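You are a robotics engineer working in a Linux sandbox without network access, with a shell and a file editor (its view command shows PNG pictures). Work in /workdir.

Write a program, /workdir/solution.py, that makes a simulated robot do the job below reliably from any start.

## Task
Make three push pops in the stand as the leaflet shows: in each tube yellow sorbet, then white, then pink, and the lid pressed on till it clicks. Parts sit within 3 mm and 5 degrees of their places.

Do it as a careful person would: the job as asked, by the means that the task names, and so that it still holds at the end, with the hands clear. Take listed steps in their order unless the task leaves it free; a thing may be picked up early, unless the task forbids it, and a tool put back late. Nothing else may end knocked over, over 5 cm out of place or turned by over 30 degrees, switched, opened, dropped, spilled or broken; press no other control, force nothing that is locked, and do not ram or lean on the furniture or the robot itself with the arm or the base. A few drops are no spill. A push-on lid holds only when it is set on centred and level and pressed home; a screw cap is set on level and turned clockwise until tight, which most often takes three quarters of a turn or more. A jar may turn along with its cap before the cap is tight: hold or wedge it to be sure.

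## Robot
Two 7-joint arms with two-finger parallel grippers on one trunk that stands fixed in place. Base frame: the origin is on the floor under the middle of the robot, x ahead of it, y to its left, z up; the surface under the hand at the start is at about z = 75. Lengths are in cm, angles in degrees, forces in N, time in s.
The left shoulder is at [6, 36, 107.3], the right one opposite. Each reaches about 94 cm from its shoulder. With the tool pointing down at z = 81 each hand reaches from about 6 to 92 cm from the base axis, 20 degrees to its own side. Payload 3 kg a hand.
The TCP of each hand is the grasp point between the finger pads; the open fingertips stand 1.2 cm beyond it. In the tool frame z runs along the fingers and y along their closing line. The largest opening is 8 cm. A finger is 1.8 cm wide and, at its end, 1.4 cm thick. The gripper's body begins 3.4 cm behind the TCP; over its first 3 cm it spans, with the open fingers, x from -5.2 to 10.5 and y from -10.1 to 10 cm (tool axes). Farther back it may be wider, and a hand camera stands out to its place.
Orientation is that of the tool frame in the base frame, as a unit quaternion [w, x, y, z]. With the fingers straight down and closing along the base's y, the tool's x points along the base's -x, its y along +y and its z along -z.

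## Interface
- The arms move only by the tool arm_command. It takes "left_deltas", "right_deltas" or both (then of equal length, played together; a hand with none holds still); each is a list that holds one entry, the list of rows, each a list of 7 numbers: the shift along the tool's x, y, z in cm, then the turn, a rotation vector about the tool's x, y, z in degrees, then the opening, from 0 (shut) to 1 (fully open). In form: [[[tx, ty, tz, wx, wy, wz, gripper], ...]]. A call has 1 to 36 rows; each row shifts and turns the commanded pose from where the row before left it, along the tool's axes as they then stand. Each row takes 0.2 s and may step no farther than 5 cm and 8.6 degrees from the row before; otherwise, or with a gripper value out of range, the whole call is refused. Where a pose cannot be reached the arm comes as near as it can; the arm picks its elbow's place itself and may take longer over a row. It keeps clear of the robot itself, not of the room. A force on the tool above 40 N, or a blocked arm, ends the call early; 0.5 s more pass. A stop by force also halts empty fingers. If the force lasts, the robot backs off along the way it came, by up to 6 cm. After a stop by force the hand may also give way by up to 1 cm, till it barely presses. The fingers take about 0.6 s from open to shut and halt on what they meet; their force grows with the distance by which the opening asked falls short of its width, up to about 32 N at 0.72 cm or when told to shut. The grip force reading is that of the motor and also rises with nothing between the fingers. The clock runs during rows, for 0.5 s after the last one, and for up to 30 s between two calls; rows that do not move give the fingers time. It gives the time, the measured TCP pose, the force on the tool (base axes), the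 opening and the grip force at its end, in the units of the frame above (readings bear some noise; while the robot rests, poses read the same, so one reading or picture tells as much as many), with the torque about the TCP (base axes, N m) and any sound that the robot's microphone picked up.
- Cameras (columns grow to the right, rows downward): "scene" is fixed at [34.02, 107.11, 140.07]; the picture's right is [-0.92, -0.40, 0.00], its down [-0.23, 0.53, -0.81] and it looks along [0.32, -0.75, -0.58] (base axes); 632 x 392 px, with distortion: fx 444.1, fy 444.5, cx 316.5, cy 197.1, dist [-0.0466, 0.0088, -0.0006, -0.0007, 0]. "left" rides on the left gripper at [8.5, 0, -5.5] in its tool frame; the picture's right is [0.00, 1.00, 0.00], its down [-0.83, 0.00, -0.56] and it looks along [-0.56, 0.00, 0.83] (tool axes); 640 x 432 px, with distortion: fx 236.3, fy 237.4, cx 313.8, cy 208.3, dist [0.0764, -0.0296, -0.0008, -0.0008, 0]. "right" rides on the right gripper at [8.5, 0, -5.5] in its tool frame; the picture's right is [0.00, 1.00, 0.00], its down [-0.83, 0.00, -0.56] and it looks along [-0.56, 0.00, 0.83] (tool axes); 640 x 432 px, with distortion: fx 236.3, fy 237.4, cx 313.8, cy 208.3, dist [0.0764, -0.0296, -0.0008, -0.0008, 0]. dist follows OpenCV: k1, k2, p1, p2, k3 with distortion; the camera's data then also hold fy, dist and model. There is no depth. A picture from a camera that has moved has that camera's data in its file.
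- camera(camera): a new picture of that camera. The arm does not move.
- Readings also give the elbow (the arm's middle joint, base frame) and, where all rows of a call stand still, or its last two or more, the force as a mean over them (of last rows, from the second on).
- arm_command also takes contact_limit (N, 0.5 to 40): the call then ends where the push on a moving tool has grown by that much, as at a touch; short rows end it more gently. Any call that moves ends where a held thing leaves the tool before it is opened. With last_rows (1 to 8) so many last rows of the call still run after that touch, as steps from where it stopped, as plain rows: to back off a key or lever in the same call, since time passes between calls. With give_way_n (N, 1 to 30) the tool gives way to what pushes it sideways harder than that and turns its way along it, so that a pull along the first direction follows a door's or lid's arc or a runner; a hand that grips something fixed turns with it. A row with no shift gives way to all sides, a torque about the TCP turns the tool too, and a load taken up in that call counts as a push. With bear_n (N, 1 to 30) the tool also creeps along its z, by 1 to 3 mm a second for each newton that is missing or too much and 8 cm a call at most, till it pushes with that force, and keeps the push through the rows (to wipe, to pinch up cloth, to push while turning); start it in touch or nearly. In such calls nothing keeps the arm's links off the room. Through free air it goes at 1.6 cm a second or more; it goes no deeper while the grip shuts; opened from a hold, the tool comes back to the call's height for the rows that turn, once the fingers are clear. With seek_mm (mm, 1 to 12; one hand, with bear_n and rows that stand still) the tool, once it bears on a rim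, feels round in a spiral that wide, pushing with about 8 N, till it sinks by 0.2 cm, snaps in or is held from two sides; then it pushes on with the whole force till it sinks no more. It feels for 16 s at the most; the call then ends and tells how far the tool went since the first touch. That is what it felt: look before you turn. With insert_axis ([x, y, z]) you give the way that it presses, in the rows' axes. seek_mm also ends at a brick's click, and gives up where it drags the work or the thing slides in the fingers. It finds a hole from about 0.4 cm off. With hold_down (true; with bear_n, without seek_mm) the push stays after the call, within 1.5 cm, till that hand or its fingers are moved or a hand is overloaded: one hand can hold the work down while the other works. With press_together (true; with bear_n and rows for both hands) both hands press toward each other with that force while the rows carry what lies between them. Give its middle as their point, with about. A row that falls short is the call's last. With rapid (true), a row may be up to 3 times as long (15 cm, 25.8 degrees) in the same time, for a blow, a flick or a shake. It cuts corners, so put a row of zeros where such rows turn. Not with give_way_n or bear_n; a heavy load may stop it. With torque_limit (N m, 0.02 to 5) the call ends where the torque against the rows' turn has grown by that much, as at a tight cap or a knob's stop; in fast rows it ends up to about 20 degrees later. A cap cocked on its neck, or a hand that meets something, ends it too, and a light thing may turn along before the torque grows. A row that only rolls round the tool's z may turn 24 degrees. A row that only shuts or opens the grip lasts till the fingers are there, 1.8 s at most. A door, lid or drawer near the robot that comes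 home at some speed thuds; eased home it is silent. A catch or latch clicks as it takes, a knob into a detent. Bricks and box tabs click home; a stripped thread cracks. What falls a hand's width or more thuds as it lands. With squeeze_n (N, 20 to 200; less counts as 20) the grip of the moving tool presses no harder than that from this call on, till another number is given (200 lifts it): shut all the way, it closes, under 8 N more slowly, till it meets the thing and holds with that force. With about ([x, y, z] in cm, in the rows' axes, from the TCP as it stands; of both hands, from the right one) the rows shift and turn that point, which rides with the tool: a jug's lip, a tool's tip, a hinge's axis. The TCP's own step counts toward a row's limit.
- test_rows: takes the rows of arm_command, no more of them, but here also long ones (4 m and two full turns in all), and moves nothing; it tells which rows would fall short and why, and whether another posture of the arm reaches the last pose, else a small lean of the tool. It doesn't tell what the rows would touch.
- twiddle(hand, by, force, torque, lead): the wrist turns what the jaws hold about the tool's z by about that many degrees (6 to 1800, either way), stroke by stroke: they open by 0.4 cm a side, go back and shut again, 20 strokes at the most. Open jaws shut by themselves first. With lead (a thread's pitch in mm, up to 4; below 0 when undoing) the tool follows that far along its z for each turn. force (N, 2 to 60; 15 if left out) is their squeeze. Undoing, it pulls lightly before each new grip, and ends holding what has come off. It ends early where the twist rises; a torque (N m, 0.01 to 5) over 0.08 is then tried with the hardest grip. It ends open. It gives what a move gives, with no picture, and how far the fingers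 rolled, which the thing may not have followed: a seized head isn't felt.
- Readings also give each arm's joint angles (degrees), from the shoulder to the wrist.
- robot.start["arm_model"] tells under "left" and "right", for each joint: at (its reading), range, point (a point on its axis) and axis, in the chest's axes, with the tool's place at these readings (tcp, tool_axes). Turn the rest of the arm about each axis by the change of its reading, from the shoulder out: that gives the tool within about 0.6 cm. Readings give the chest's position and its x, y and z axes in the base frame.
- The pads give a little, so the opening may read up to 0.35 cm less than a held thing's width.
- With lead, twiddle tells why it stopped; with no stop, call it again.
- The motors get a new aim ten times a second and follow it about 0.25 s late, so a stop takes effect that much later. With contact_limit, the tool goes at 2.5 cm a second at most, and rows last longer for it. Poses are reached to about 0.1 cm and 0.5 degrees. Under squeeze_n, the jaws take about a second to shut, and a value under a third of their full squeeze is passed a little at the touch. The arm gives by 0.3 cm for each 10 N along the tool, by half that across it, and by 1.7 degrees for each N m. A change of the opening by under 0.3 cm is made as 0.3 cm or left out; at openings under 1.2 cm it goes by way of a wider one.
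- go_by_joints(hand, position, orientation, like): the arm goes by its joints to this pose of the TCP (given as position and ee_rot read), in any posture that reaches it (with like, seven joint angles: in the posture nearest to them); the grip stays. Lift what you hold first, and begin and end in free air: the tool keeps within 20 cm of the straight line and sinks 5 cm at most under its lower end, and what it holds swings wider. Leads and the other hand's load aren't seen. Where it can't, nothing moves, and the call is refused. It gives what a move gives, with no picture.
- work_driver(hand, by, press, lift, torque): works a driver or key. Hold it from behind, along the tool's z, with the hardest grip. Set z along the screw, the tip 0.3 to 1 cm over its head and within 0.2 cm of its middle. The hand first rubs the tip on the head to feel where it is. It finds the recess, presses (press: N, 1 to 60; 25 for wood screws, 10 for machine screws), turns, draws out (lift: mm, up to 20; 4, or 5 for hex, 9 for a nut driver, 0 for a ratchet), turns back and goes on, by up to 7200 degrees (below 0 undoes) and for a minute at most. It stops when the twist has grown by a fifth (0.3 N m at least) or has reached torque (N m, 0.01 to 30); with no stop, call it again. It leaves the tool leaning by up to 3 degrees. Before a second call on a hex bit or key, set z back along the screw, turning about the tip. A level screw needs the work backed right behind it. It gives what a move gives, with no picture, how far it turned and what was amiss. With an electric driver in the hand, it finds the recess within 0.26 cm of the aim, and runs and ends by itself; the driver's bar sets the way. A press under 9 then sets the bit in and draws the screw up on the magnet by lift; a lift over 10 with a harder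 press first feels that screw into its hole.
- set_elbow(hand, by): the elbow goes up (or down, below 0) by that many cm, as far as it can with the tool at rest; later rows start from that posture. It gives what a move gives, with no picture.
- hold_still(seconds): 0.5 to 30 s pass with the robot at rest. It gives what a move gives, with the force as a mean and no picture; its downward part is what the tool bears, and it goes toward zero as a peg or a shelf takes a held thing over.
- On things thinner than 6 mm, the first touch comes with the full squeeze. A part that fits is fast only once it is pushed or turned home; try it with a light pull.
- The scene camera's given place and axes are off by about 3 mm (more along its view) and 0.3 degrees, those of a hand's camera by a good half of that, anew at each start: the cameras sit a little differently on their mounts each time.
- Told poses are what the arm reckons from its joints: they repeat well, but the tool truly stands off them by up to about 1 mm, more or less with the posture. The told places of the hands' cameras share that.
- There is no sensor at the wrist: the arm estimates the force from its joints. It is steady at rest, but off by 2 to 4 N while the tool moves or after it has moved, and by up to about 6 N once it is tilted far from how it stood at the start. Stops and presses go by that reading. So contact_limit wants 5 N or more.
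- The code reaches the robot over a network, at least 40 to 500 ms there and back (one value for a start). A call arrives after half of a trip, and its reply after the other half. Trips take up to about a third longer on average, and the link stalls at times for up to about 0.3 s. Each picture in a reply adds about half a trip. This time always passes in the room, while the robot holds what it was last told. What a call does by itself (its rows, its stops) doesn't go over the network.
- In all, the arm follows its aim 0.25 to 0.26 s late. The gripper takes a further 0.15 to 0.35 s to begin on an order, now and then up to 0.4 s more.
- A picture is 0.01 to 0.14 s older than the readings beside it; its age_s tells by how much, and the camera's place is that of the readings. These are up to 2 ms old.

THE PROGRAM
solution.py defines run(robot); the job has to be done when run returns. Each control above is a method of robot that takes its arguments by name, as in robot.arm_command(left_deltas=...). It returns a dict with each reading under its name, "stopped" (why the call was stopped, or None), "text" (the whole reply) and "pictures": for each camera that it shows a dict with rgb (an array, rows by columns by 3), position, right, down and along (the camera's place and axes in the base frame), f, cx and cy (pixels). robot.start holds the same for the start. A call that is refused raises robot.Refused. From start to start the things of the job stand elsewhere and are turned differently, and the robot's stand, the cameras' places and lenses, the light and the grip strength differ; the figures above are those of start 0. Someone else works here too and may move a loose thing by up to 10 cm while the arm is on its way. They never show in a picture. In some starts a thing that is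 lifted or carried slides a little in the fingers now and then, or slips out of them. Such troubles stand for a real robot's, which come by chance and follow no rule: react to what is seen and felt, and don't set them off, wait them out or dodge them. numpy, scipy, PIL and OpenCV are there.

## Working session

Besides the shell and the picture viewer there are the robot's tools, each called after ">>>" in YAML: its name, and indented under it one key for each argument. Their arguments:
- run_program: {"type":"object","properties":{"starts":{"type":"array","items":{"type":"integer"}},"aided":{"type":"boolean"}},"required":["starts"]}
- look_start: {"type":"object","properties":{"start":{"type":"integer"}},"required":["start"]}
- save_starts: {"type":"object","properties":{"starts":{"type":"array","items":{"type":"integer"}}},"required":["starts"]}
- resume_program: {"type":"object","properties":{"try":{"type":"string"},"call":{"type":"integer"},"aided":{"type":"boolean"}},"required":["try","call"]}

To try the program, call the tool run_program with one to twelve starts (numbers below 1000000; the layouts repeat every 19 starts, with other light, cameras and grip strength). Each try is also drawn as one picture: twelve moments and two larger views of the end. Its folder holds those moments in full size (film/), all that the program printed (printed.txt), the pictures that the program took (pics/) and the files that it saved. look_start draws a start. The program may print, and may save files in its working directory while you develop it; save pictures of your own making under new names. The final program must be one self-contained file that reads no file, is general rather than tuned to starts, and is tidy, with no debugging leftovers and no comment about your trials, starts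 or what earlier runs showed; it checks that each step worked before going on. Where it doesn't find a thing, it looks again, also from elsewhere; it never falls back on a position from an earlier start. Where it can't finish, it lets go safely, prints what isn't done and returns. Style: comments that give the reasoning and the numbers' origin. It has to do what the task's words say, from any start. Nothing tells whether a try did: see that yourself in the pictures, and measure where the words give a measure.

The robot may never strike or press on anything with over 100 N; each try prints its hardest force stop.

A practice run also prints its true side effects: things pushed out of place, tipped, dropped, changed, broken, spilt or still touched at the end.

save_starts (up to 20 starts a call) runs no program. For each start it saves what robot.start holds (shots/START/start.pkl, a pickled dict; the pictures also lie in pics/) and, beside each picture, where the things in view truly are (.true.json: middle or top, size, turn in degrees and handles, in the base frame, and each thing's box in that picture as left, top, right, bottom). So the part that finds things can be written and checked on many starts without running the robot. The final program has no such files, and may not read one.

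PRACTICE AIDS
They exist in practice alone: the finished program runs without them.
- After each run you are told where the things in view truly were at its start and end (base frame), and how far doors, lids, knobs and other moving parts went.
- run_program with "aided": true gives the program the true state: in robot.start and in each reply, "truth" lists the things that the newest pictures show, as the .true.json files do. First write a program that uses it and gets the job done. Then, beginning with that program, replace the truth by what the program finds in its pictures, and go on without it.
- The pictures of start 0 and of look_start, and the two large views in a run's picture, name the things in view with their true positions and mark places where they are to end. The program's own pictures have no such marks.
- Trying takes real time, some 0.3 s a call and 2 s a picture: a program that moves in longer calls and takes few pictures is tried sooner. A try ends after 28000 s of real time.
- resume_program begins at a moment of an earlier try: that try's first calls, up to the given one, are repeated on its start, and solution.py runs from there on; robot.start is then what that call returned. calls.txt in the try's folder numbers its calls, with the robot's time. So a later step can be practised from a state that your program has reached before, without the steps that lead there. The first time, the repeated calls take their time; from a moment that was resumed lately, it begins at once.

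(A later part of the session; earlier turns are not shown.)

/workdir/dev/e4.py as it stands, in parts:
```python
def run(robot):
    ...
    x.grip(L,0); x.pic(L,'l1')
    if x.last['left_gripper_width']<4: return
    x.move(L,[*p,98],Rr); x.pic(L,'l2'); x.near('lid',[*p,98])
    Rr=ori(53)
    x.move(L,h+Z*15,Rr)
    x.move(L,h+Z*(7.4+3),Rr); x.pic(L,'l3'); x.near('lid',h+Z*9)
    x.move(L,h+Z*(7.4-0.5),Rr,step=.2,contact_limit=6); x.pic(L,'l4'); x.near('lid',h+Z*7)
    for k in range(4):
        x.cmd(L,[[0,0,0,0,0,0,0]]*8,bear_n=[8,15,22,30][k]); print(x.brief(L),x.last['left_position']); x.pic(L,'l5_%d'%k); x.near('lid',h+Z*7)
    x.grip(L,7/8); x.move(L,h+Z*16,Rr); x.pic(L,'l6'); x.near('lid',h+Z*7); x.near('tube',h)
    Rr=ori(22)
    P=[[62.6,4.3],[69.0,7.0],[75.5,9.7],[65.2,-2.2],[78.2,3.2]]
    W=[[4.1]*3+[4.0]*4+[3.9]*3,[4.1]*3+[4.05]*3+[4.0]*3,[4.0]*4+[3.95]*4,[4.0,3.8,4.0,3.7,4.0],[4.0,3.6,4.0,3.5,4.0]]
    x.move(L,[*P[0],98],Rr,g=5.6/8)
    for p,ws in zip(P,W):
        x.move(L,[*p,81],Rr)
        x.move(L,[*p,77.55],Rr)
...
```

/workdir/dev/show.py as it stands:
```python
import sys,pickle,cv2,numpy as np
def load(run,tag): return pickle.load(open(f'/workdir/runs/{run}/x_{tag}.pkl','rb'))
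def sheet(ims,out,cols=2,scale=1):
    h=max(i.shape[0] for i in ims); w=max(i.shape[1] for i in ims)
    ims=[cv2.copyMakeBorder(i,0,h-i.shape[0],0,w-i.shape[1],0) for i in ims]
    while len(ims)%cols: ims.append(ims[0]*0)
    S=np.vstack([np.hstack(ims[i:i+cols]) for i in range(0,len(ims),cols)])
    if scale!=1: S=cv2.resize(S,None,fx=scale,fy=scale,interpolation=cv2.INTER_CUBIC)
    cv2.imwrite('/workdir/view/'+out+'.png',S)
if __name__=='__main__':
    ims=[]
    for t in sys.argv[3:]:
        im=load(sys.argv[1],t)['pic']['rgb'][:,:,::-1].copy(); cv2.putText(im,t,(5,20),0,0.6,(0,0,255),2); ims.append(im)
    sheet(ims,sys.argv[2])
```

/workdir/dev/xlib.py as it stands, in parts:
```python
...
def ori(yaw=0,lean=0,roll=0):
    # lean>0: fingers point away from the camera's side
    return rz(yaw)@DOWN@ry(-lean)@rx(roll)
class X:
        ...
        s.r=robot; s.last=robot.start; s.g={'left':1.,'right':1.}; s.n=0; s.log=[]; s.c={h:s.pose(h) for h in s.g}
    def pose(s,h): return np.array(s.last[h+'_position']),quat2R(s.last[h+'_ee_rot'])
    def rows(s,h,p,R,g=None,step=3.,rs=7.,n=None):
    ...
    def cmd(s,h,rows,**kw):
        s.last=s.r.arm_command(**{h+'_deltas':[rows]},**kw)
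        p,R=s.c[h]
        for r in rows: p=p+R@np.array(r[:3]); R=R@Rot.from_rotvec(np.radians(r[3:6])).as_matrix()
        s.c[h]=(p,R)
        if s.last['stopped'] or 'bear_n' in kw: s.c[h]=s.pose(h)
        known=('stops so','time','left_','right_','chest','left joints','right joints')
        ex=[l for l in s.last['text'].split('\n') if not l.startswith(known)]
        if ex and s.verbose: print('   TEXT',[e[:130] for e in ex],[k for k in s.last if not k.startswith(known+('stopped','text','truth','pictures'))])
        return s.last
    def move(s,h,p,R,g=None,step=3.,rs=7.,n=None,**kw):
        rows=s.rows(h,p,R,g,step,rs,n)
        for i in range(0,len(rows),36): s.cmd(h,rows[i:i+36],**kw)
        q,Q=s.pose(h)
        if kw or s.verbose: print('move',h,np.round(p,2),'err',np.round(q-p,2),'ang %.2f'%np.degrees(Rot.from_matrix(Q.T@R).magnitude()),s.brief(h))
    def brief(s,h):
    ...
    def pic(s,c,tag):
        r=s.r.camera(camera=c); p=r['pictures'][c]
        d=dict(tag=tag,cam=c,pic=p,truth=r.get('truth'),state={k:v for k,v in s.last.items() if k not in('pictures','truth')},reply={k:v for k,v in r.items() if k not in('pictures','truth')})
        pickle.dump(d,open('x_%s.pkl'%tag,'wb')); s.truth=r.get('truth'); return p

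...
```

View /workdir/view/b.png

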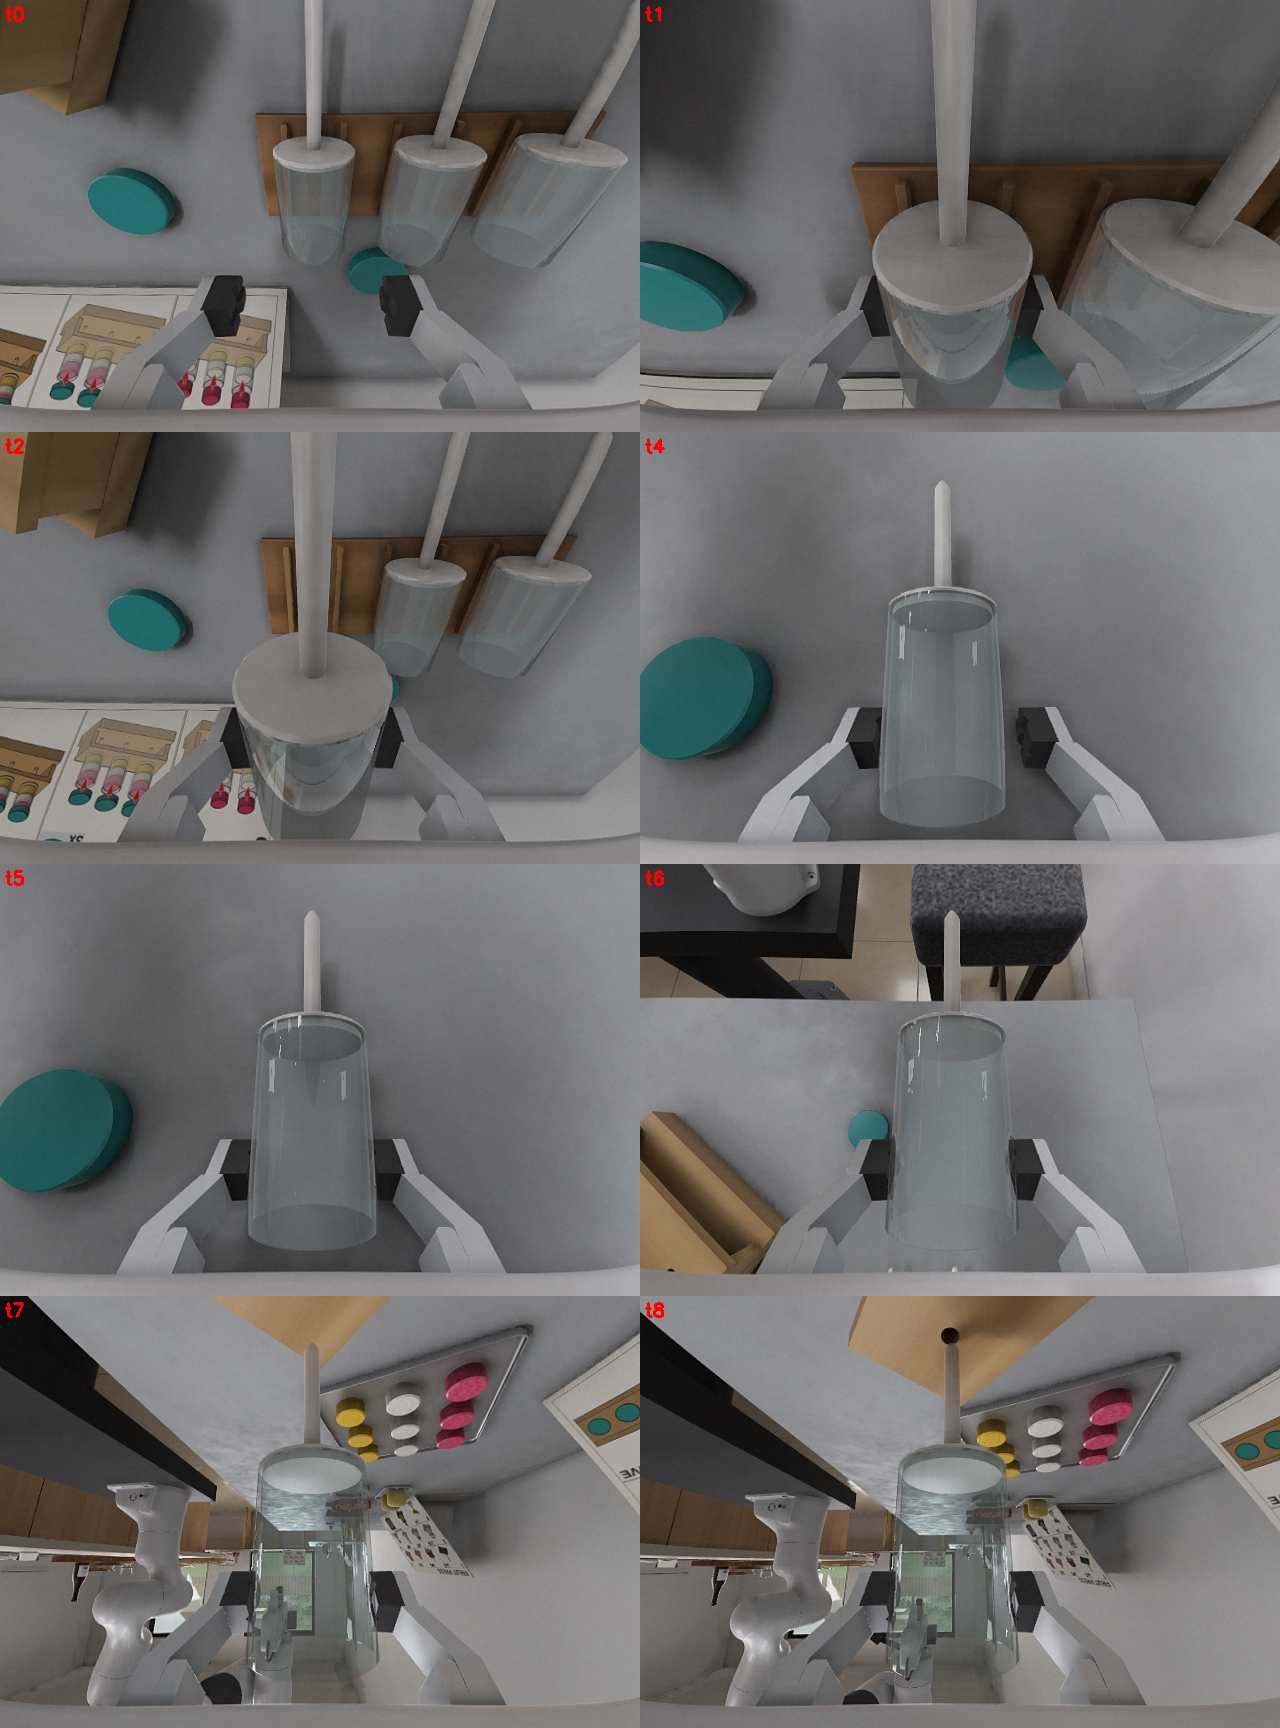

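```bash
cd /workdir/dev; python3 - <<'E'
import pickle,numpy as np,cv2
from show import sheet
ims=[]
for s in range(38):
    d=pickle.load(open(f'/workdir/shots/{s}/start.pkl','rb'))
    p=d['pictures']
    if s%3==0: print(s,d['left_position'],d['right_position'],np.round(p['scene']['position'],0),np.round(p['scene']['along'],2),round(p['scene']['f']),round(p['left']['f']),p['left']['rgb'].shape,d['chest position'])
    if s<19:
        im=p['scene']['rgb'][:,:,::-1].copy(); im=cv2.resize(im,(420,260),interpolation=cv2.INTER_AREA); cv2.putText(im,str(s),(5,20),0,0.6,(0,0,255),2); ims.append(im)
sheet(ims,'a',cols=4)
E
```

```text
0 [41.62, 40.47, 107.41] [48.5, -0.55, 102.7] [ 34. 107. 140.] [ 0.32 -0.75 -0.58] 444 236 (432, 640, 3) [-0.01, 0.0, 107.29]
3 [43.35, 40.28, 105.57] [48.16, -5.92, 102.29] [ 41.  98. 146.] [ 0.14 -0.75 -0.64] 391 236 (432, 640, 3) [-0.02, -0.01, 107.28]
6 [41.27, 35.38, 108.91] [58.66, -11.19, 101.31] [ 31.  93. 147.] [ 0.41 -0.67 -0.62] 435 236 (432, 640, 3) [0.01, 0.01, 107.31]
9 [41.75, 39.17, 106.24] [47.92, -7.74, 101.03] [ 17. 104. 145.] [ 0.45 -0.69 -0.57] 502 236 (432, 640, 3) [-0.01, 0.0, 107.3]
12 [51.05, 44.1, 109.23] [40.74, -5.17, 106.87] [ 30.  96. 150.] [ 0.26 -0.69 -0.67] 487 236 (432, 640, 3) [-0.0, 0.01, 107.29]
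15 [46.31, 31.16, 107.28] [58.05, -9.8, 109.3] [ 25.  81. 155.] [ 0.32 -0.56 -0.77] 471 236 (432, 640, 3) [-0.0, 0.01, 107.31]
18 [42.14, 47.89, 105.65] [63.37, -1.0, 108.09] [  4. -14. 164.] [ 0.48  0.42 -0.77] 498 236 (432, 640, 3) [-0.01, -0.01, 107.3]
21 [40.85, 33.92, 105.65] [53.34, -4.31, 111.6] [ 25.  85. 155.] [ 0.39 -0.59 -0.71] 431 236 (432, 640, 3) [-0.0, 0.0, 107.3]
24 [45.01, 35.28, 104.31] [40.71, -5.28, 110.72] [ 39. 105. 144.] [ 0.28 -0.75 -0.6 ] 436 236 (432, 640, 3) [0.02, -0.0, 107.31]
27 [45.54, 28.21, 106.06] [65.4, -18.93, 105.65] [ 26.  97. 138.] [ 0.34 -0.73 -0.59] 441 236 (432, 640, 3) [0.0, -0.0, 107.31]
30 [45.77, 45.31, 104.07] [54.62, 0.19, 109.37] [ 45. 107. 151.] [ 0.14 -0.71 -0.69] 382 236 (432, 640, 3) [-0.0, 0.01, 107.3]
33 [44.37, 39.09, 105.82] [55.75, -4.15, 111.2] [ 17.  -8. 167.] [ 0.36  0.36 -0.86] 426 236 (432, 640, 3) [0.01, 0.0, 107.28]
36 [39.94, 42.77, 105.01] [48.26, -5.09, 101.85] [  7. -12. 153.] [ 0.46  0.48 -0.74] 454 236 (432, 640, 3) [0.01, 0.02, 107.29]
```

View /workdir/view/a.png

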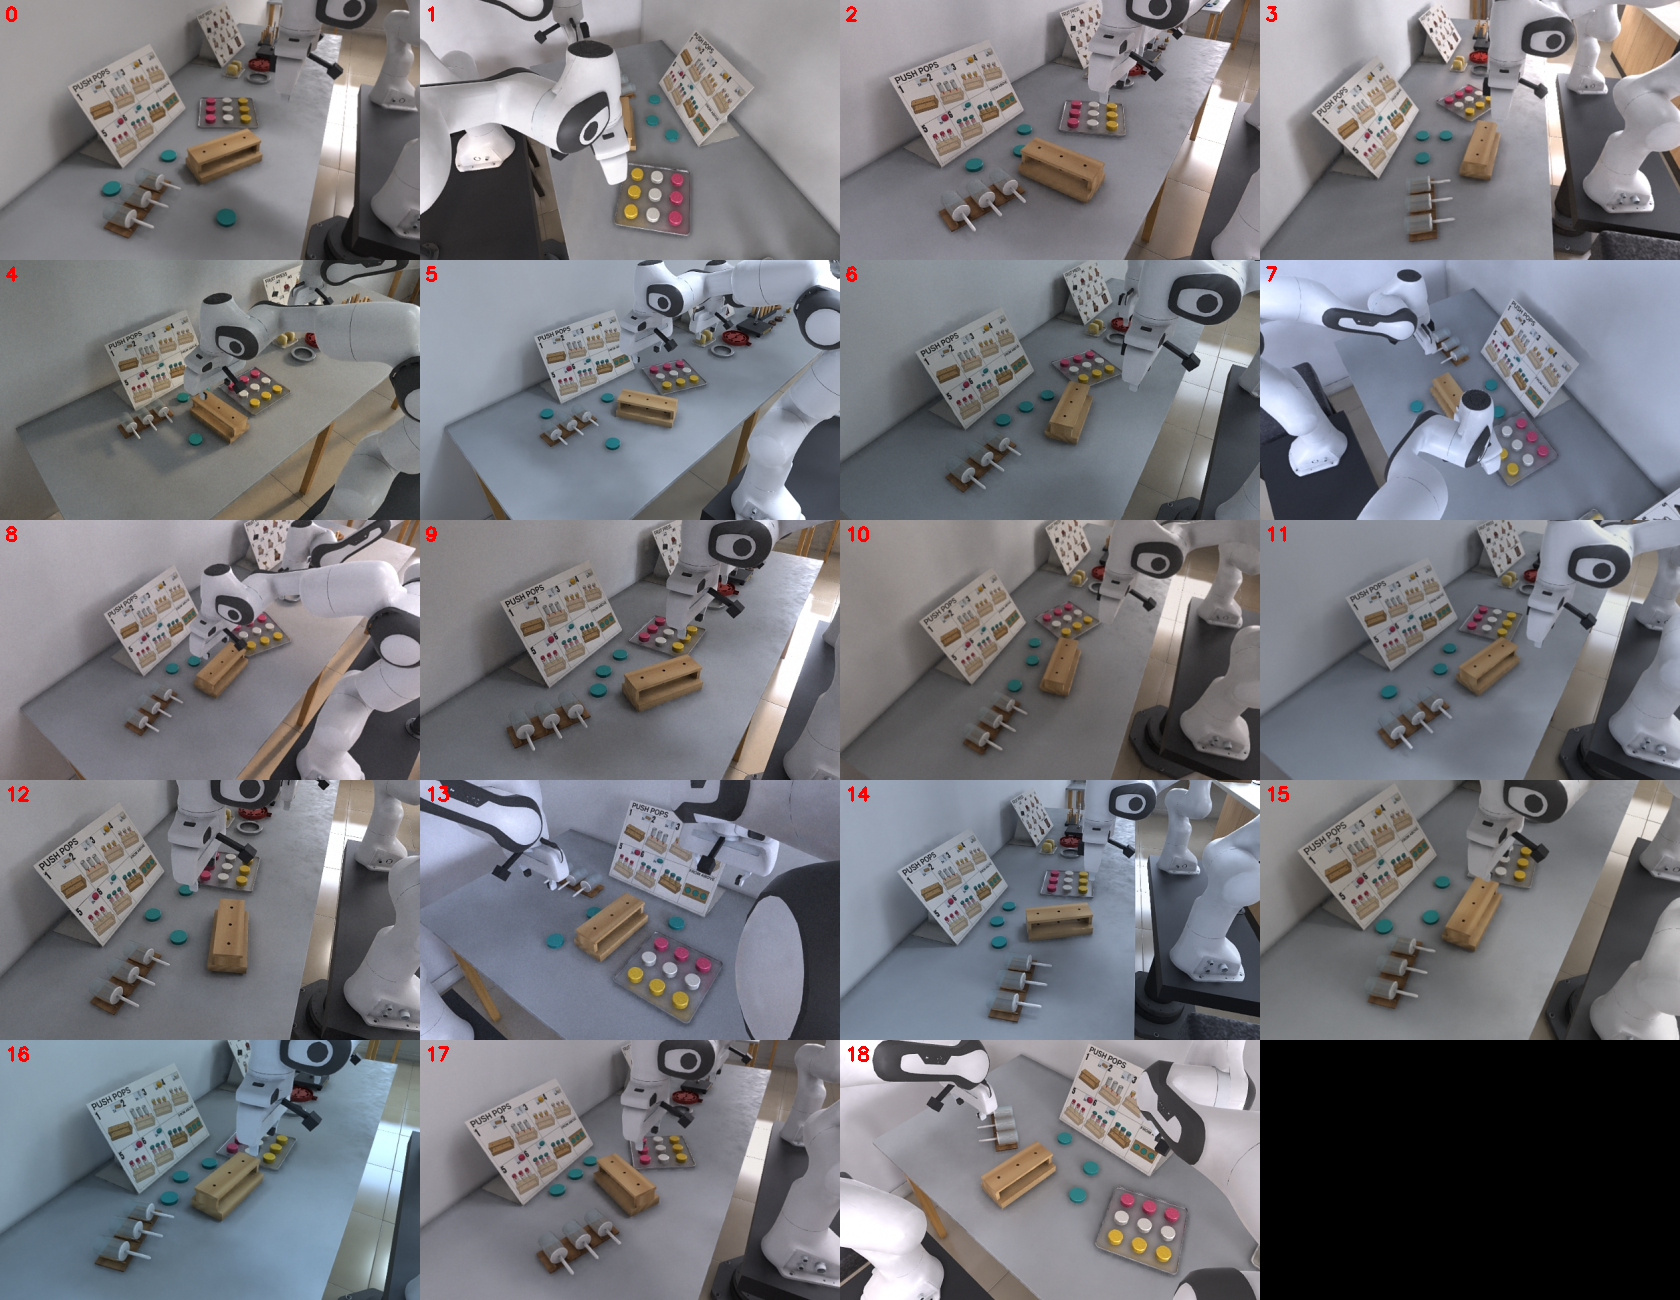

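```bash
mkdir -p /workdir/src; cd /workdir/dev; cat > c1.py <<'E'
def run(robot):
    x=X(robot); L='left'
    x.move('right',[45,-30,108],ori(0),step=4)
    T=[]
    def add():
        for t in x.truth:
            if not any(t['name']==u['name'] and t['centre']==u['centre'] for u in T): T.append(t)
    for i,y in enumerate((62,32,2)):
        x.move(L,[60,y,106],ori(0,-10),step=4); x.pic(L,'s%d'%i); add()
    g=lambda n:[t for t in T if n in t['name']]
    S=np.array([6,36.,0])
    def clampr(p,r=78):
        p=np.array(p,float); d=p[:2]-S[:2]; n=np.linalg.norm(d)
        if n>r: p[:2]=S[:2]+d*r/n
        return p
    az=lambda p:np.degrees(np.arctan2(p[1]-36,p[0]-6))
    for k,n in enumerate(('passion','coconut','raspberry')):
        t=g(n)[k%len(g(n))]; p=clampr(t['centre']); a=az(p)+(0,30,-40)[k]
        x.move(L,[*p[:2],96],ori(a),step=4,g=5.6/8)
        x.move(L,[*p[:2],86],ori(a),step=4); x.pic(L,'r%da'%k)
        x.move(L,[*p[:2],79.8],ori(a),step=2,contact_limit=8); x.pic(L,'r%db'%k)
        x.move(L,[*p[:2],96],ori(a),step=4)
    st=g('stand')[0]; c=np.array(st['centre']); a=(st['yaw']+90+90)%180-90
    x.move(L,[*c[:2],98],ori(a),step=4,g=1.); x.pic(L,'st0')
    x.move(L,[*c[:2],94],ori(a-70),step=4); x.pic(L,'st1')
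    t=sorted(g('lid'),key=lambda t:t['centre'][0])[-1]; p=clampr(t['centre'],76)
    x.move(L,[*p[:2],96],ori(az(p)),step=4,g=7/8)
    x.move(L,[*p[:2],88],ori(az(p)),step=4); x.pic(L,'l0')
    x.move(L,[*p[:2],96],ori(az(p)),step=4)
    for k,t in enumerate(g('tube')[:2]):
        a=t['yaw']+90; u=np.array([np.cos(np.radians(a)),np.sin(np.radians(a)),0]); p=clampr(np.array(t['centre'])+u*3)
        x.move(L,[*p[:2],92],ori(a),step=4,g=6/8); x.pic(L,'t%da'%k)
        if k==0: x.move(L,[*p[:2],84],ori(a),step=4); x.pic(L,'t%db'%k); x.move(L,[*p[:2],92],ori(a),step=4)
    pickle.dump(T,open('T.pkl','wb'))
E
sed -i 's/if kw or s.verbose: print/if s.verbose: print/' xlib.py; cat xlib.py c1.py > ../solution.py
```

```text
(no output)
```

>>> run_program:
  starts: [1,3,4,5,6,7,8,13,16,18]
  aided: true

```text
start 1: the program ran to its end; ended at 51 s after 40 calls; force stops 0; side effects: none; picture: runs/013_start1/film.png
truly, at the start (base frame, cm): push pop stand middle [55.5, 27.2, 78.9], turned -107.0 degrees; push pop tube middle [60.6, 61.6, 78.0], turned -83.0 degrees; passion fruit sorbet round middle [53.4, 3.5, 76.5], turned -120.0 degrees; coconut sorbet round middle [59.4, -0.1, 76.5], turned -120.0 degrees; raspberry sorbet round middle [65.5, -3.6, 76.5], turned -120.0 degrees; push pop tube middle [61.5, 54.4, 78.0], turned -83.0 degrees; passion fruit sorbet round middle [49.9, -2.6, 76.5], turned -120.0 degrees; coconut sorbet round middle [55.9, -6.1, 76.5], turned -120.0 degrees; raspberry sorbet round middle [61.9, -9.6, 76.5], turned -120.0 degrees; push pop tube middle [62.5, 47.3, 78.0], turned -83.0 degrees; passion fruit sorbet round middle [46.3, -8.6, 76.5], turned -120.0 degrees; coconut sorbet round middle [52.4,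 -12.1, 76.5], turned -120.0 degrees; raspberry sorbet round middle [58.4, -15.7, 76.5], turned -120.0 degrees; push pop lid middle [76.4, 38.8, 75.7], turned 4.0 degrees; push pop lid middle [69.8, 26.6, 75.7], turned -114.0 degrees; push pop lid middle [73.8, 16.1, 75.7], turned 109.0 degrees
truly, at the end (base frame, cm): push pop stand middle [55.5, 27.2, 78.9], turned -107.0 degrees; push pop tube middle [60.6, 61.6, 78.0], turned -83.0 degrees; passion fruit sorbet round middle [53.4, 3.5, 76.5], turned -120.0 degrees; coconut sorbet round middle [59.4, -0.1, 76.5], turned -120.0 degrees; raspberry sorbet round middle [65.5, -3.6, 76.5], turned -120.0 degrees; push pop tube middle [61.5, 54.4, 78.0], turned -83.0 degrees; passion fruit sorbet round middle [49.9, -2.6, 76.5], turned -120.0 degrees; coconut sorbet round middle [55.9, -6.1, 76.5], turned -120.0 degrees; raspberry sorbet round middle [61.9, -9.6, 76.5], turned -120.0 degrees; push pop tube middle [62.5, 47.3, 78.0], turned -83.0 degrees; passion fruit sorbet round middle [46.3, -8.6, 76.5], turned -120.0 degrees; coconut sorbet round middle [52.4, -12.1, 76.5], turned -120.0 degrees; raspberry sorbet round middle [58.4, -15.7, 76.5], turned -120.0 degrees; push pop lid middle [76.4, 38.8, 75.7], turned 4.0 degrees; push pop lid middle [69.8, 26.6, 75.7], turned -114.0 degrees; push pop lid middle [73.8, 16.1, 75.7], turned 109.0 degrees

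start 3: the program ran to its end; ended at 51 s after 40 calls; force stops 0; side effects: none; picture: runs/013_start3/film.png
truly, at the start (base frame, cm): push pop stand middle [50.0, 28.5, 78.9], turned -93.0 degrees; push pop tube middle [59.7, 60.9, 78.0], turned -71.0 degrees; passion fruit sorbet round middle [59.4, 3.4, 76.5], turned -122.0 degrees; coconut sorbet round middle [65.3, -0.4, 76.5], turned -122.0 degrees; raspberry sorbet round middle [71.2, -4.1, 76.5], turned -122.0 degrees; push pop tube middle [62.1, 54.1, 78.0], turned -71.0 degrees; passion fruit sorbet round middle [55.6, -2.5, 76.5], turned -122.0 degrees; coconut sorbet round middle [61.5, -6.3, 76.5], turned -122.0 degrees; raspberry sorbet round middle [67.4, -10.0, 76.5], turned -122.0 degrees; push pop tube middle [64.5, 47.3, 78.0], turned -71.0 degrees; passion fruit sorbet round middle [51.8, -8.4, 76.5], turned -122.0 degrees; coconut sorbet round middle [57.7, -12.2, 76.5], turned -122.0 degrees; raspberry sorbet round middle [63.6, -15.9, 76.5], turned -122.0 degrees; push pop lid middle [66.0, 20.6, 75.7], turned 104.0 degrees; push pop lid middle [71.3, 34.7, 75.7], turned 25.0 degrees; push pop lid middle [75.5, 22.5, 75.7], turned -68.0 degrees
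truly, at the end (base frame, cm): push pop stand middle [50.0, 28.5, 78.9], turned -93.0 degrees; push pop tube middle [59.7, 60.9, 78.0], turned -71.0 degrees; passion fruit sorbet round middle [59.4, 3.4, 76.5], turned -122.0 degrees; coconut sorbet round middle [65.3, -0.4, 76.5], turned -122.0 degrees; raspberry sorbet round middle [71.2, -4.1, 76.5], turned -122.0 degrees; push pop tube middle [62.1, 54.1, 78.0], turned -71.0 degrees; passion fruit sorbet round middle [55.6, -2.5, 76.5], turned -122.0 degrees; coconut sorbet round middle [61.5, -6.3, 76.5], turned -122.0 degrees; raspberry sorbet round middle [67.4, -10.0, 76.5], turned -122.0 degrees; push pop tube middle [64.5, 47.3, 78.0], turned -71.0 degrees; passion fruit sorbet round middle [51.8, -8.4, 76.5], turned -122.0 degrees; coconut sorbet round middle [57.7, -12.2, 76.5], turned -122.0 degrees; raspberry sorbet round middle [63.6, -15.9, 76.5], turned -122.0 degrees; push pop lid middle [66.0, 20.6, 75.7], turned 104.0 degrees; push pop lid middle [71.3, 34.7, 75.7], turned 25.0 degrees; push pop lid middle [75.5, 22.5, 75.7], turned -68.0 degrees

start 4: the program ran to its end; ended at 65 s after 40 calls; force stops 0; side effects: none; picture: runs/013_start4/film.png
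truly, at the start (base frame, cm): push pop stand middle [64.5, 33.1, 78.9], turned -175.0 degrees; push pop tube middle [81.9, 63.2, 78.0], turned -94.0 degrees; passion fruit sorbet round middle [61.4, 15.4, 76.5], turned -91.0 degrees; coconut sorbet round middle [68.4, 15.2, 76.5], turned -91.0 degrees; raspberry sorbet round middle [75.4, 15.1, 76.5], turned -91.0 degrees; push pop tube middle [81.4, 56.0, 78.0], turned -94.0 degrees; passion fruit sorbet round middle [61.3, 8.4, 76.5], turned -91.0 degrees; coconut sorbet round middle [68.3, 8.2, 76.5], turned -91.0 degrees; raspberry sorbet round middle [75.3, 8.1, 76.5], turned -91.0 degrees; push pop tube middle [80.9, 48.8, 78.0], turned -94.0 degrees; passion fruit sorbet round middle [61.2, 1.4, 76.5], turned -91.0 degrees; coconut sorbet round middle [68.2, 1.2, 76.5], turned -91.0 degrees; raspberry sorbet round middle [75.2, 1.1, 76.5], turned -91.0 degrees; push pop lid middle [62.6, 46.5, 75.7], turned -93.0 degrees; push pop lid middle [84.7, 36.1, 75.7], turned -51.0 degrees; push pop lid middle [83.6, 25.5, 75.7], turned -24.0 degrees
truly, at the end (base frame, cm): push pop stand middle [64.5, 33.1, 78.9], turned -175.0 degrees; push pop tube middle [81.9, 63.2, 78.0], turned -94.0 degrees; passion fruit sorbet round middle [61.4, 15.4, 76.5], turned -91.0 degrees; coconut sorbet round middle [68.4, 15.2, 76.5], turned -91.0 degrees; raspberry sorbet round middle [75.4, 15.1, 76.5], turned -91.0 degrees; push pop tube middle [81.4, 56.0, 78.0], turned -94.0 degrees; passion fruit sorbet round middle [61.3, 8.4, 76.5], turned -91.0 degrees; coconut sorbet round middle [68.3, 8.2, 76.5], turned -91.0 degrees; raspberry sorbet round middle [75.3, 8.1, 76.5], turned -91.0 degrees; push pop tube middle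 [80.9, 48.8, 78.0], turned -94.0 degrees; passion fruit sorbet round middle [61.2, 1.4, 76.5], turned -91.0 degrees; coconut sorbet round middle [68.2, 1.2, 76.5], turned -91.0 degrees; raspberry sorbet round middle [75.2, 1.1, 76.5], turned -91.0 degrees; push pop lid middle [62.6, 46.5, 75.7], turned -93.0 degrees; push pop lid middle [84.7, 36.1, 75.7], turned -51.0 degrees; push pop lid middle [83.6, 25.5, 75.7], turned -24.0 degrees

start 5: the program ran to its end; ended at 65 s after 40 calls; force stops 0; side effects: none; picture: runs/013_start5/film.png
truly, at the start (base frame, cm): push pop stand middle [59.0, 29.9, 78.9], turned 29.0 degrees; push pop tube middle [72.1, 65.2, 78.0], turned -90.0 degrees; passion fruit sorbet round middle [65.3, 10.7, 76.5], turned -113.0 degrees; coconut sorbet round middle [71.8, 8.0, 76.5], turned -113.0 degrees; raspberry sorbet round middle [78.2, 5.3, 76.5], turned -113.0 degrees; push pop tube middle [72.1, 58.0, 78.0], turned -90.0 degrees; passion fruit sorbet round middle [62.6, 4.2, 76.5], turned -113.0 degrees; coconut sorbet round middle [69.1, 1.5, 76.5], turned -113.0 degrees; raspberry sorbet round middle [75.5, -1.2, 76.5], turned -113.0 degrees; push pop tube middle [72.1, 50.8, 78.0], turned -90.0 degrees; passion fruit sorbet round middle [59.9, -2.3, 76.5], turned -113.0 degrees; coconut sorbet round middle [66.4, -5.0, 76.5], turned -113.0 degrees; raspberry sorbet round middle [72.8, -7.7, 76.5], turned -113.0 degrees; push pop lid middle [55.7, 51.6, 75.7], turned -153.0 degrees; push pop lid middle [87.0, 60.1, 75.7], turned -49.0 degrees; push pop lid middle [77.8, 35.2, 75.7], turned 30.0 degrees
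truly, at the end (base frame, cm): push pop stand middle [59.0, 29.9, 78.9], turned 29.0 degrees; push pop tube middle [72.1, 65.2, 78.0], turned -90.0 degrees; passion fruit sorbet round middle [65.3, 10.7, 76.5], turned -113.0 degrees; coconut sorbet round middle [71.8, 8.0, 76.5], turned -113.0 degrees; raspberry sorbet round middle [78.2, 5.3, 76.5], turned -113.0 degrees; push pop tube middle [72.1, 58.0, 78.0], turned -90.0 degrees; passion fruit sorbet round middle [62.6, 4.2, 76.5], turned -113.0 degrees; coconut sorbet round middle [69.1, 1.5, 76.5], turned -113.0 degrees; raspberry sorbet round middle [75.5, -1.2, 76.5], turned -113.0 degrees; push pop tube middle [72.1, 50.8, 78.0], turned -90.0 degrees; passion fruit sorbet round middle [59.9, -2.3, 76.5], turned -113.0 degrees; coconut sorbet round middle [66.4, -5.0, 76.5], turned -113.0 degrees; raspberry sorbet round middle [72.8, -7.7, 76.5], turned -113.0 degrees; push pop lid middle [55.7, 51.6, 75.7], turned -153.0 degrees; push pop lid middle [87.0, 60.1, 75.7], turned -49.0 degrees; push pop lid middle [77.8, 35.2, 75.7], turned 30.0 degrees

start 6: the program ran to its end; ended at 60 s after 40 calls; force stops 0; side effects: none; picture: runs/013_start6/film.png
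truly, at the start (base frame, cm): push pop stand middle [63.9, 24.9, 78.9], turned 103.0 degrees; push pop tube middle [75.9, 63.3, 78.0], turned -96.0 degrees; passion fruit sorbet round middle [70.0, 2.5, 76.5], turned -117.0 degrees; coconut sorbet round middle [76.2, -0.7, 76.5], turned -117.0 degrees; raspberry sorbet round middle [82.4, -4.0, 76.5], turned -117.0 degrees; push pop tube middle [75.2, 56.2, 78.0], turned -96.0 degrees; passion fruit sorbet round middle [66.8, -3.7, 76.5], turned -117.0 degrees; coconut sorbet round middle [73.0, -6.9, 76.5], turned -117.0 degrees; raspberry sorbet round middle [79.2, -10.2, 76.5], turned -117.0 degrees; push pop tube middle [74.4, 49.0, 78.0], turned -96.0 degrees; passion fruit sorbet round middle [63.6, -9.9, 76.5], turned -117.0 degrees; coconut sorbet round middle [69.8, -13.2, 76.5], turned -117.0 degrees; raspberry sorbet round middle [76.0, -16.4, 76.5], turned -117.0 degrees; push pop lid middle [83.3, 38.8, 75.7], turned -109.0 degrees; push pop lid middle [77.4, 18.8, 75.7], turned -114.0 degrees; push pop lid middle [80.5, 28.8, 75.7], turned -71.0 degrees
truly, at the end (base frame, cm): push pop stand middle [63.9, 24.9, 78.9], turned 103.0 degrees; push pop tube middle [75.9, 63.3, 78.0], turned -96.0 degrees; passion fruit sorbet round middle [70.0, 2.5, 76.5], turned -117.0 degrees; coconut sorbet round middle [76.2, -0.7, 76.5], turned -117.0 degrees; raspberry sorbet round middle [82.4, -4.0, 76.5], turned -117.0 degrees; push pop tube middle [75.2, 56.2, 78.0], turned -96.0 degrees; passion fruit sorbet round middle [66.8, -3.7, 76.5], turned -117.0 degrees; coconut sorbet round middle [73.0, -6.9, 76.5], turned -117.0 degrees; raspberry sorbet round middle [79.2, -10.2, 76.5], turned -117.0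 degrees; push pop tube middle [74.4, 49.0, 78.0], turned -96.0 degrees; passion fruit sorbet round middle [63.6, -9.9, 76.5], turned -117.0 degrees; coconut sorbet round middle [69.8, -13.2, 76.5], turned -117.0 degrees; raspberry sorbet round middle [76.0, -16.4, 76.5], turned -117.0 degrees; push pop lid middle [83.3, 38.8, 75.7], turned -109.0 degrees; push pop lid middle [77.4, 18.8, 75.7], turned -114.0 degrees; push pop lid middle [80.5, 28.8, 75.7], turned -71.0 degrees

start 7: the program ran to its end; ended at 64 s after 40 calls; force stops 0; side effects: none; picture: runs/013_start7/film.png
truly, at the start (base frame, cm): push pop stand middle [57.9, 26.7, 78.9], turned -88.0 degrees; push pop tube middle [67.9, 62.9, 78.0], turned -83.0 degrees; passion fruit sorbet round middle [62.3, 4.6, 76.5], turned -90.0 degrees; coconut sorbet round middle [69.3, 4.6, 76.5], turned -90.0 degrees; raspberry sorbet round middle [76.3, 4.7, 76.5], turned -90.0 degrees; push pop tube middle [68.8, 55.8, 78.0], turned -83.0 degrees; passion fruit sorbet round middle [62.3, -2.4, 76.5], turned -90.0 degrees; coconut sorbet round middle [69.3, -2.4, 76.5], turned -90.0 degrees; raspberry sorbet round middle [76.3, -2.3, 76.5], turned -90.0 degrees; push pop tube middle [69.7, 48.7, 78.0], turned -83.0 degrees; passion fruit sorbet round middle [62.3, -9.4, 76.5], turned -90.0 degrees; coconut sorbet round middle [69.3, -9.4, 76.5], turned -90.0 degrees; raspberry sorbet round middle [76.3, -9.3, 76.5], turned -90.0 degrees; push pop lid middle [76.6, 27.5, 75.7], turned -79.0 degrees; push pop lid middle [43.7, 34.1, 75.7], turned 21.0 degrees; push pop lid middle [71.7, 14.4, 75.7], turned -74.0 degrees
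truly, at the end (base frame, cm): push pop stand middle [57.9, 26.7, 78.9], turned -88.0 degrees; push pop tube middle [67.9, 62.9, 78.0], turned -83.0 degrees; passion fruit sorbet round middle [62.3, 4.6, 76.5], turned -90.0 degrees; coconut sorbet round middle [69.3, 4.6, 76.5], turned -90.0 degrees; raspberry sorbet round middle [76.3, 4.7, 76.5], turned -90.0 degrees; push pop tube middle [68.8, 55.8, 78.0], turned -83.0 degrees; passion fruit sorbet round middle [62.3, -2.4, 76.5], turned -90.0 degrees; coconut sorbet round middle [69.3, -2.4, 76.5], turned -90.0 degrees; raspberry sorbet round middle [76.3, -2.3, 76.5], turned -90.0 degrees; push pop tube middle [69.7, 48.7, 78.0], turned -83.0 degrees; passion fruit sorbet round middle [62.3, -9.4, 76.5], turned -90.0 degrees; coconut sorbet round middle [69.3, -9.4, 76.5], turned -90.0 degrees; raspberry sorbet round middle [76.3, -9.3, 76.5], turned -90.0 degrees; push pop lid middle [76.6, 27.5, 75.7], turned -79.0 degrees; push pop lid middle [43.7, 34.1, 75.7], turned 21.0 degrees; push pop lid middle [71.7, 14.4, 75.7], turned -74.0 degrees

start 8: the program ran to its end; ended at 62 s after 40 calls; force stops 0; side effects: none; picture: runs/013_start8/film.png
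truly, at the start (base frame, cm): push pop stand middle [55.4, 26.0, 78.9], turned -87.0 degrees; push pop tube middle [61.5, 63.4, 78.0], turned -82.0 degrees; passion fruit sorbet round middle [55.1, 5.6, 76.5], turned -115.0 degrees; coconut sorbet round middle [61.4, 2.6, 76.5], turned -115.0 degrees; raspberry sorbet round middle [67.7, -0.4, 76.5], turned -115.0 degrees; push pop tube middle [62.4, 56.2, 78.0], turned -82.0 degrees; passion fruit sorbet round middle [52.1, -0.7, 76.5], turned -115.0 degrees; coconut sorbet round middle [58.4, -3.7, 76.5], turned -115.0 degrees; raspberry sorbet round middle [64.7, -6.7, 76.5], turned -115.0 degrees; push pop tube middle [63.4, 49.1, 78.0], turned -82.0 degrees; passion fruit sorbet round middle [49.1, -7.0, 76.5], turned -115.0 degrees; coconut sorbet round middle [55.4, -10.0, 76.5], turned -115.0 degrees; raspberry sorbet round middle [61.8, -13.0, 76.5], turned -115.0 degrees; push pop lid middle [68.7, 28.1, 75.7], turned 99.0 degrees; push pop lid middle [73.0, 37.1, 75.7], turned -84.0 degrees; push pop lid middle [87.2, -4.4, 75.7], turned 118.0 degrees
truly, at the end (base frame, cm): push pop stand middle [55.4, 26.0, 78.9], turned -87.0 degrees; push pop tube middle [61.5, 63.4, 78.0], turned -82.0 degrees; passion fruit sorbet round middle [55.1, 5.6, 76.5], turned -115.0 degrees; coconut sorbet round middle [61.4, 2.6, 76.5], turned -115.0 degrees; raspberry sorbet round middle [67.7, -0.4, 76.5], turned -115.0 degrees; push pop tube middle [62.4, 56.2, 78.0], turned -82.0 degrees; passion fruit sorbet round middle [52.1, -0.7, 76.5], turned -115.0 degrees; coconut sorbet round middle [58.4, -3.7, 76.5], turned -115.0 degrees; raspberry sorbet round middle [64.7, -6.7, 76.5], turned -115.0 degrees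; push pop tube middle [63.4, 49.1, 78.0], turned -82.0 degrees; passion fruit sorbet round middle [49.1, -7.0, 76.5], turned -115.0 degrees; coconut sorbet round middle [55.4, -10.0, 76.5], turned -115.0 degrees; raspberry sorbet round middle [61.8, -13.0, 76.5], turned -115.0 degrees; push pop lid middle [68.7, 28.1, 75.7], turned 99.0 degrees; push pop lid middle [73.0, 37.1, 75.7], turned -84.0 degrees; tube rest middle [64.8, 56.5, 75.6], turned -82.0 degrees

start 13: the program ran to its end; ended at 64 s after 40 calls; force stops 0; side effects: none; picture: runs/013_start13/film.png
truly, at the start (base frame, cm): push pop stand middle [59.1, 26.0, 78.9], turned -4.0 degrees; push pop tube middle [69.3, 61.3, 78.0], turned -88.0 degrees; passion fruit sorbet round middle [48.9, 9.8, 76.5], turned -89.0 degrees; coconut sorbet round middle [55.9, 9.9, 76.5], turned -89.0 degrees; raspberry sorbet round middle [62.8, 10.0, 76.5], turned -89.0 degrees; push pop tube middle [69.6, 54.1, 78.0], turned -88.0 degrees; passion fruit sorbet round middle [49.0, 2.8, 76.5], turned -89.0 degrees; coconut sorbet round middle [56.0, 2.9, 76.5], turned -89.0 degrees; raspberry sorbet round middle [63.0, 3.0, 76.5], turned -89.0 degrees; push pop tube middle [69.9, 46.9, 78.0], turned -88.0 degrees; passion fruit sorbet round middle [49.1, -4.2, 76.5], turned -89.0 degrees; coconut sorbet round middle [56.1, -4.1, 76.5], turned -89.0 degrees; raspberry sorbet round middle [63.1, -4.0, 76.5], turned -89.0 degrees; push pop lid middle [62.4, 36.6, 75.7], turned 1.0 degrees; push pop lid middle [45.3, 37.9, 75.7], turned 146.0 degrees; push pop lid middle [74.6, 11.2, 75.7], turned -125.0 degrees
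truly, at the end (base frame, cm): push pop stand middle [59.1, 26.0, 78.9], turned -4.0 degrees; push pop tube middle [69.3, 61.3, 78.0], turned -88.0 degrees; passion fruit sorbet round middle [48.9, 9.8, 76.5], turned -89.0 degrees; coconut sorbet round middle [55.9, 9.9, 76.5], turned -89.0 degrees; raspberry sorbet round middle [62.8, 10.0, 76.5], turned -89.0 degrees; push pop tube middle [69.6, 54.1, 78.0], turned -88.0 degrees; passion fruit sorbet round middle [49.0, 2.8, 76.5], turned -89.0 degrees; coconut sorbet round middle [56.0, 2.9, 76.5], turned -89.0 degrees; raspberry sorbet round middle [63.0, 3.0, 76.5], turned -89.0 degrees; push pop tube middle [69.9, 46.9, 78.0], turned -88.0 degrees; passion fruit sorbet round middle [49.1, -4.2, 76.5], turned -89.0 degrees; coconut sorbet round middle [56.1, -4.1, 76.5], turned -89.0 degrees; raspberry sorbet round middle [63.1, -4.0, 76.5], turned -89.0 degrees; push pop lid middle [62.4, 36.6, 75.7], turned 1.0 degrees; push pop lid middle [45.3, 37.9, 75.7], turned 146.0 degrees; push pop lid middle [74.6, 11.2, 75.7], turned -125.0 degrees

start 16: the program ran to its end; ended at 49 s after 40 calls; force stops 0; side effects: none; picture: runs/013_start16/film.png
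truly, at the start (base frame, cm): push pop stand middle [64.1, 25.7, 78.9], turned -97.0 degrees; push pop tube middle [74.5, 60.9, 78.0], turned -78.0 degrees; passion fruit sorbet round middle [59.8, 3.6, 76.5], turned -88.0 degrees; coconut sorbet round middle [66.8, 3.8, 76.5], turned -88.0 degrees; raspberry sorbet round middle [73.8, 4.0, 76.5], turned -88.0 degrees; push pop tube middle [76.0, 53.8, 78.0], turned -78.0 degrees; passion fruit sorbet round middle [60.1, -3.4, 76.5], turned -88.0 degrees; coconut sorbet round middle [67.1, -3.2, 76.5], turned -88.0 degrees; raspberry sorbet round middle [74.1, -3.0, 76.5], turned -88.0 degrees; push pop tube middle [77.6, 46.8, 78.0], turned -78.0 degrees; passion fruit sorbet round middle [60.3, -10.4, 76.5], turned -88.0 degrees; coconut sorbet round middle [67.3, -10.2, 76.5], turned -88.0 degrees; raspberry sorbet round middle [74.3, -10.0, 76.5], turned -88.0 degrees; push pop lid middle [78.0, 37.3, 75.7], turned -109.0 degrees; push pop lid middle [81.1, 26.7, 75.7], turned -20.0 degrees; push pop lid middle [76.8, 15.5, 75.7], turned -136.0 degrees
truly, at the end (base frame, cm): push pop stand middle [64.1, 25.7, 78.9], turned -97.0 degrees; push pop tube middle [74.5, 60.9, 78.0], turned -78.0 degrees; passion fruit sorbet round middle [59.8, 3.6, 76.5], turned -88.0 degrees; coconut sorbet round middle [66.8, 3.8, 76.5], turned -88.0 degrees; raspberry sorbet round middle [73.8, 4.0, 76.5], turned -88.0 degrees; push pop tube middle [76.0, 53.8, 78.0], turned -78.0 degrees; passion fruit sorbet round middle [60.1, -3.4, 76.5], turned -88.0 degrees; coconut sorbet round middle [67.1, -3.2, 76.5], turned -88.0 degrees; raspberry sorbet round middle [74.1, -3.0, 76.5], turned -88.0 degrees; push pop tube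 middle [77.6, 46.8, 78.0], turned -78.0 degrees; passion fruit sorbet round middle [60.3, -10.4, 76.5], turned -88.0 degrees; coconut sorbet round middle [67.3, -10.2, 76.5], turned -88.0 degrees; raspberry sorbet round middle [74.3, -10.0, 76.5], turned -88.0 degrees; push pop lid middle [78.0, 37.3, 75.7], turned -109.0 degrees; push pop lid middle [81.1, 26.7, 75.7], turned -20.0 degrees; push pop lid middle [76.8, 15.5, 75.7], turned -136.0 degrees

start 18: the program ran to its end; ended at 54 s after 40 calls; force stops 0; side effects: none; picture: runs/013_start18/film.png
truly, at the start (base frame, cm): push pop stand middle [48.8, 38.9, 78.9], turned 174.0 degrees; push pop tube middle [64.2, 68.0, 78.0], turned -126.0 degrees; passion fruit sorbet round middle [51.6, 2.2, 76.5], turned -71.0 degrees; coconut sorbet round middle [58.2, 4.5, 76.5], turned -71.0 degrees; raspberry sorbet round middle [64.8, 6.8, 76.5], turned -71.0 degrees; push pop tube middle [59.9, 62.2, 78.0], turned -126.0 degrees; passion fruit sorbet round middle [53.9, -4.4, 76.5], turned -71.0 degrees; coconut sorbet round middle [60.5, -2.1, 76.5], turned -71.0 degrees; raspberry sorbet round middle [67.2, 0.2, 76.5], turned -71.0 degrees; push pop tube middle [55.7, 56.4, 78.0], turned -126.0 degrees; passion fruit sorbet round middle [56.2, -11.1, 76.5], turned -71.0 degrees; coconut sorbet round middle [62.9, -8.7, 76.5], turned -71.0 degrees; raspberry sorbet round middle [69.5, -6.4, 76.5], turned -71.0 degrees; push pop lid middle [73.5, 39.9, 75.7], turned 100.0 degrees; push pop lid middle [56.5, 20.1, 75.7], turned -44.0 degrees; push pop lid middle [68.4, 23.8, 75.7], turned 180.0 degrees
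truly, at the end (base frame, cm): push pop stand middle [48.8, 38.9, 78.9], turned 174.0 degrees; push pop tube middle [64.2, 68.0, 78.0], turned -126.0 degrees; passion fruit sorbet round middle [51.6, 2.2, 76.5], turned -71.0 degrees; coconut sorbet round middle [58.2, 4.5, 76.5], turned -71.0 degrees; raspberry sorbet round middle [64.8, 6.8, 76.5], turned -71.0 degrees; push pop tube middle [59.9, 62.2, 78.0], turned -126.0 degrees; passion fruit sorbet round middle [53.9, -4.4, 76.5], turned -71.0 degrees; coconut sorbet round middle [60.5, -2.1, 76.5], turned -71.0 degrees; raspberry sorbet round middle [67.2, 0.2, 76.5], turned -71.0 degrees; push pop tube middle [55.7, 56.4, 78.0], turned -126.0 degrees; passion fruit sorbet round middle [56.2, -11.1, 76.5], turned -71.0 degrees; coconut sorbet round middle [62.9, -8.7, 76.5], turned -71.0 degrees; raspberry sorbet round middle [69.5, -6.4, 76.5], turned -71.0 degrees; push pop lid middle [73.5, 39.9, 75.7], turned 100.0 degrees; push pop lid middle [56.5, 20.1, 75.7], turned -44.0 degrees; push pop lid middle [68.4, 23.8, 75.7], turned 180.0 degrees
```

```bash
cd /workdir/dev; python3 - <<'E'
from show import *
ims=[]
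for s in (4,7,13,18):
    for t in ('s0','s1','s2'):
        im=load(f'013_start{s}',t)['pic']['rgb'][:,:,::-1].copy(); cv2.putText(im,f'{s}{t}',(5,20),0,0.6,(0,0,255),2); ims.append(im)
sheet(ims,'a',cols=3,scale=0.9)
E
```

```text
(no output)
```

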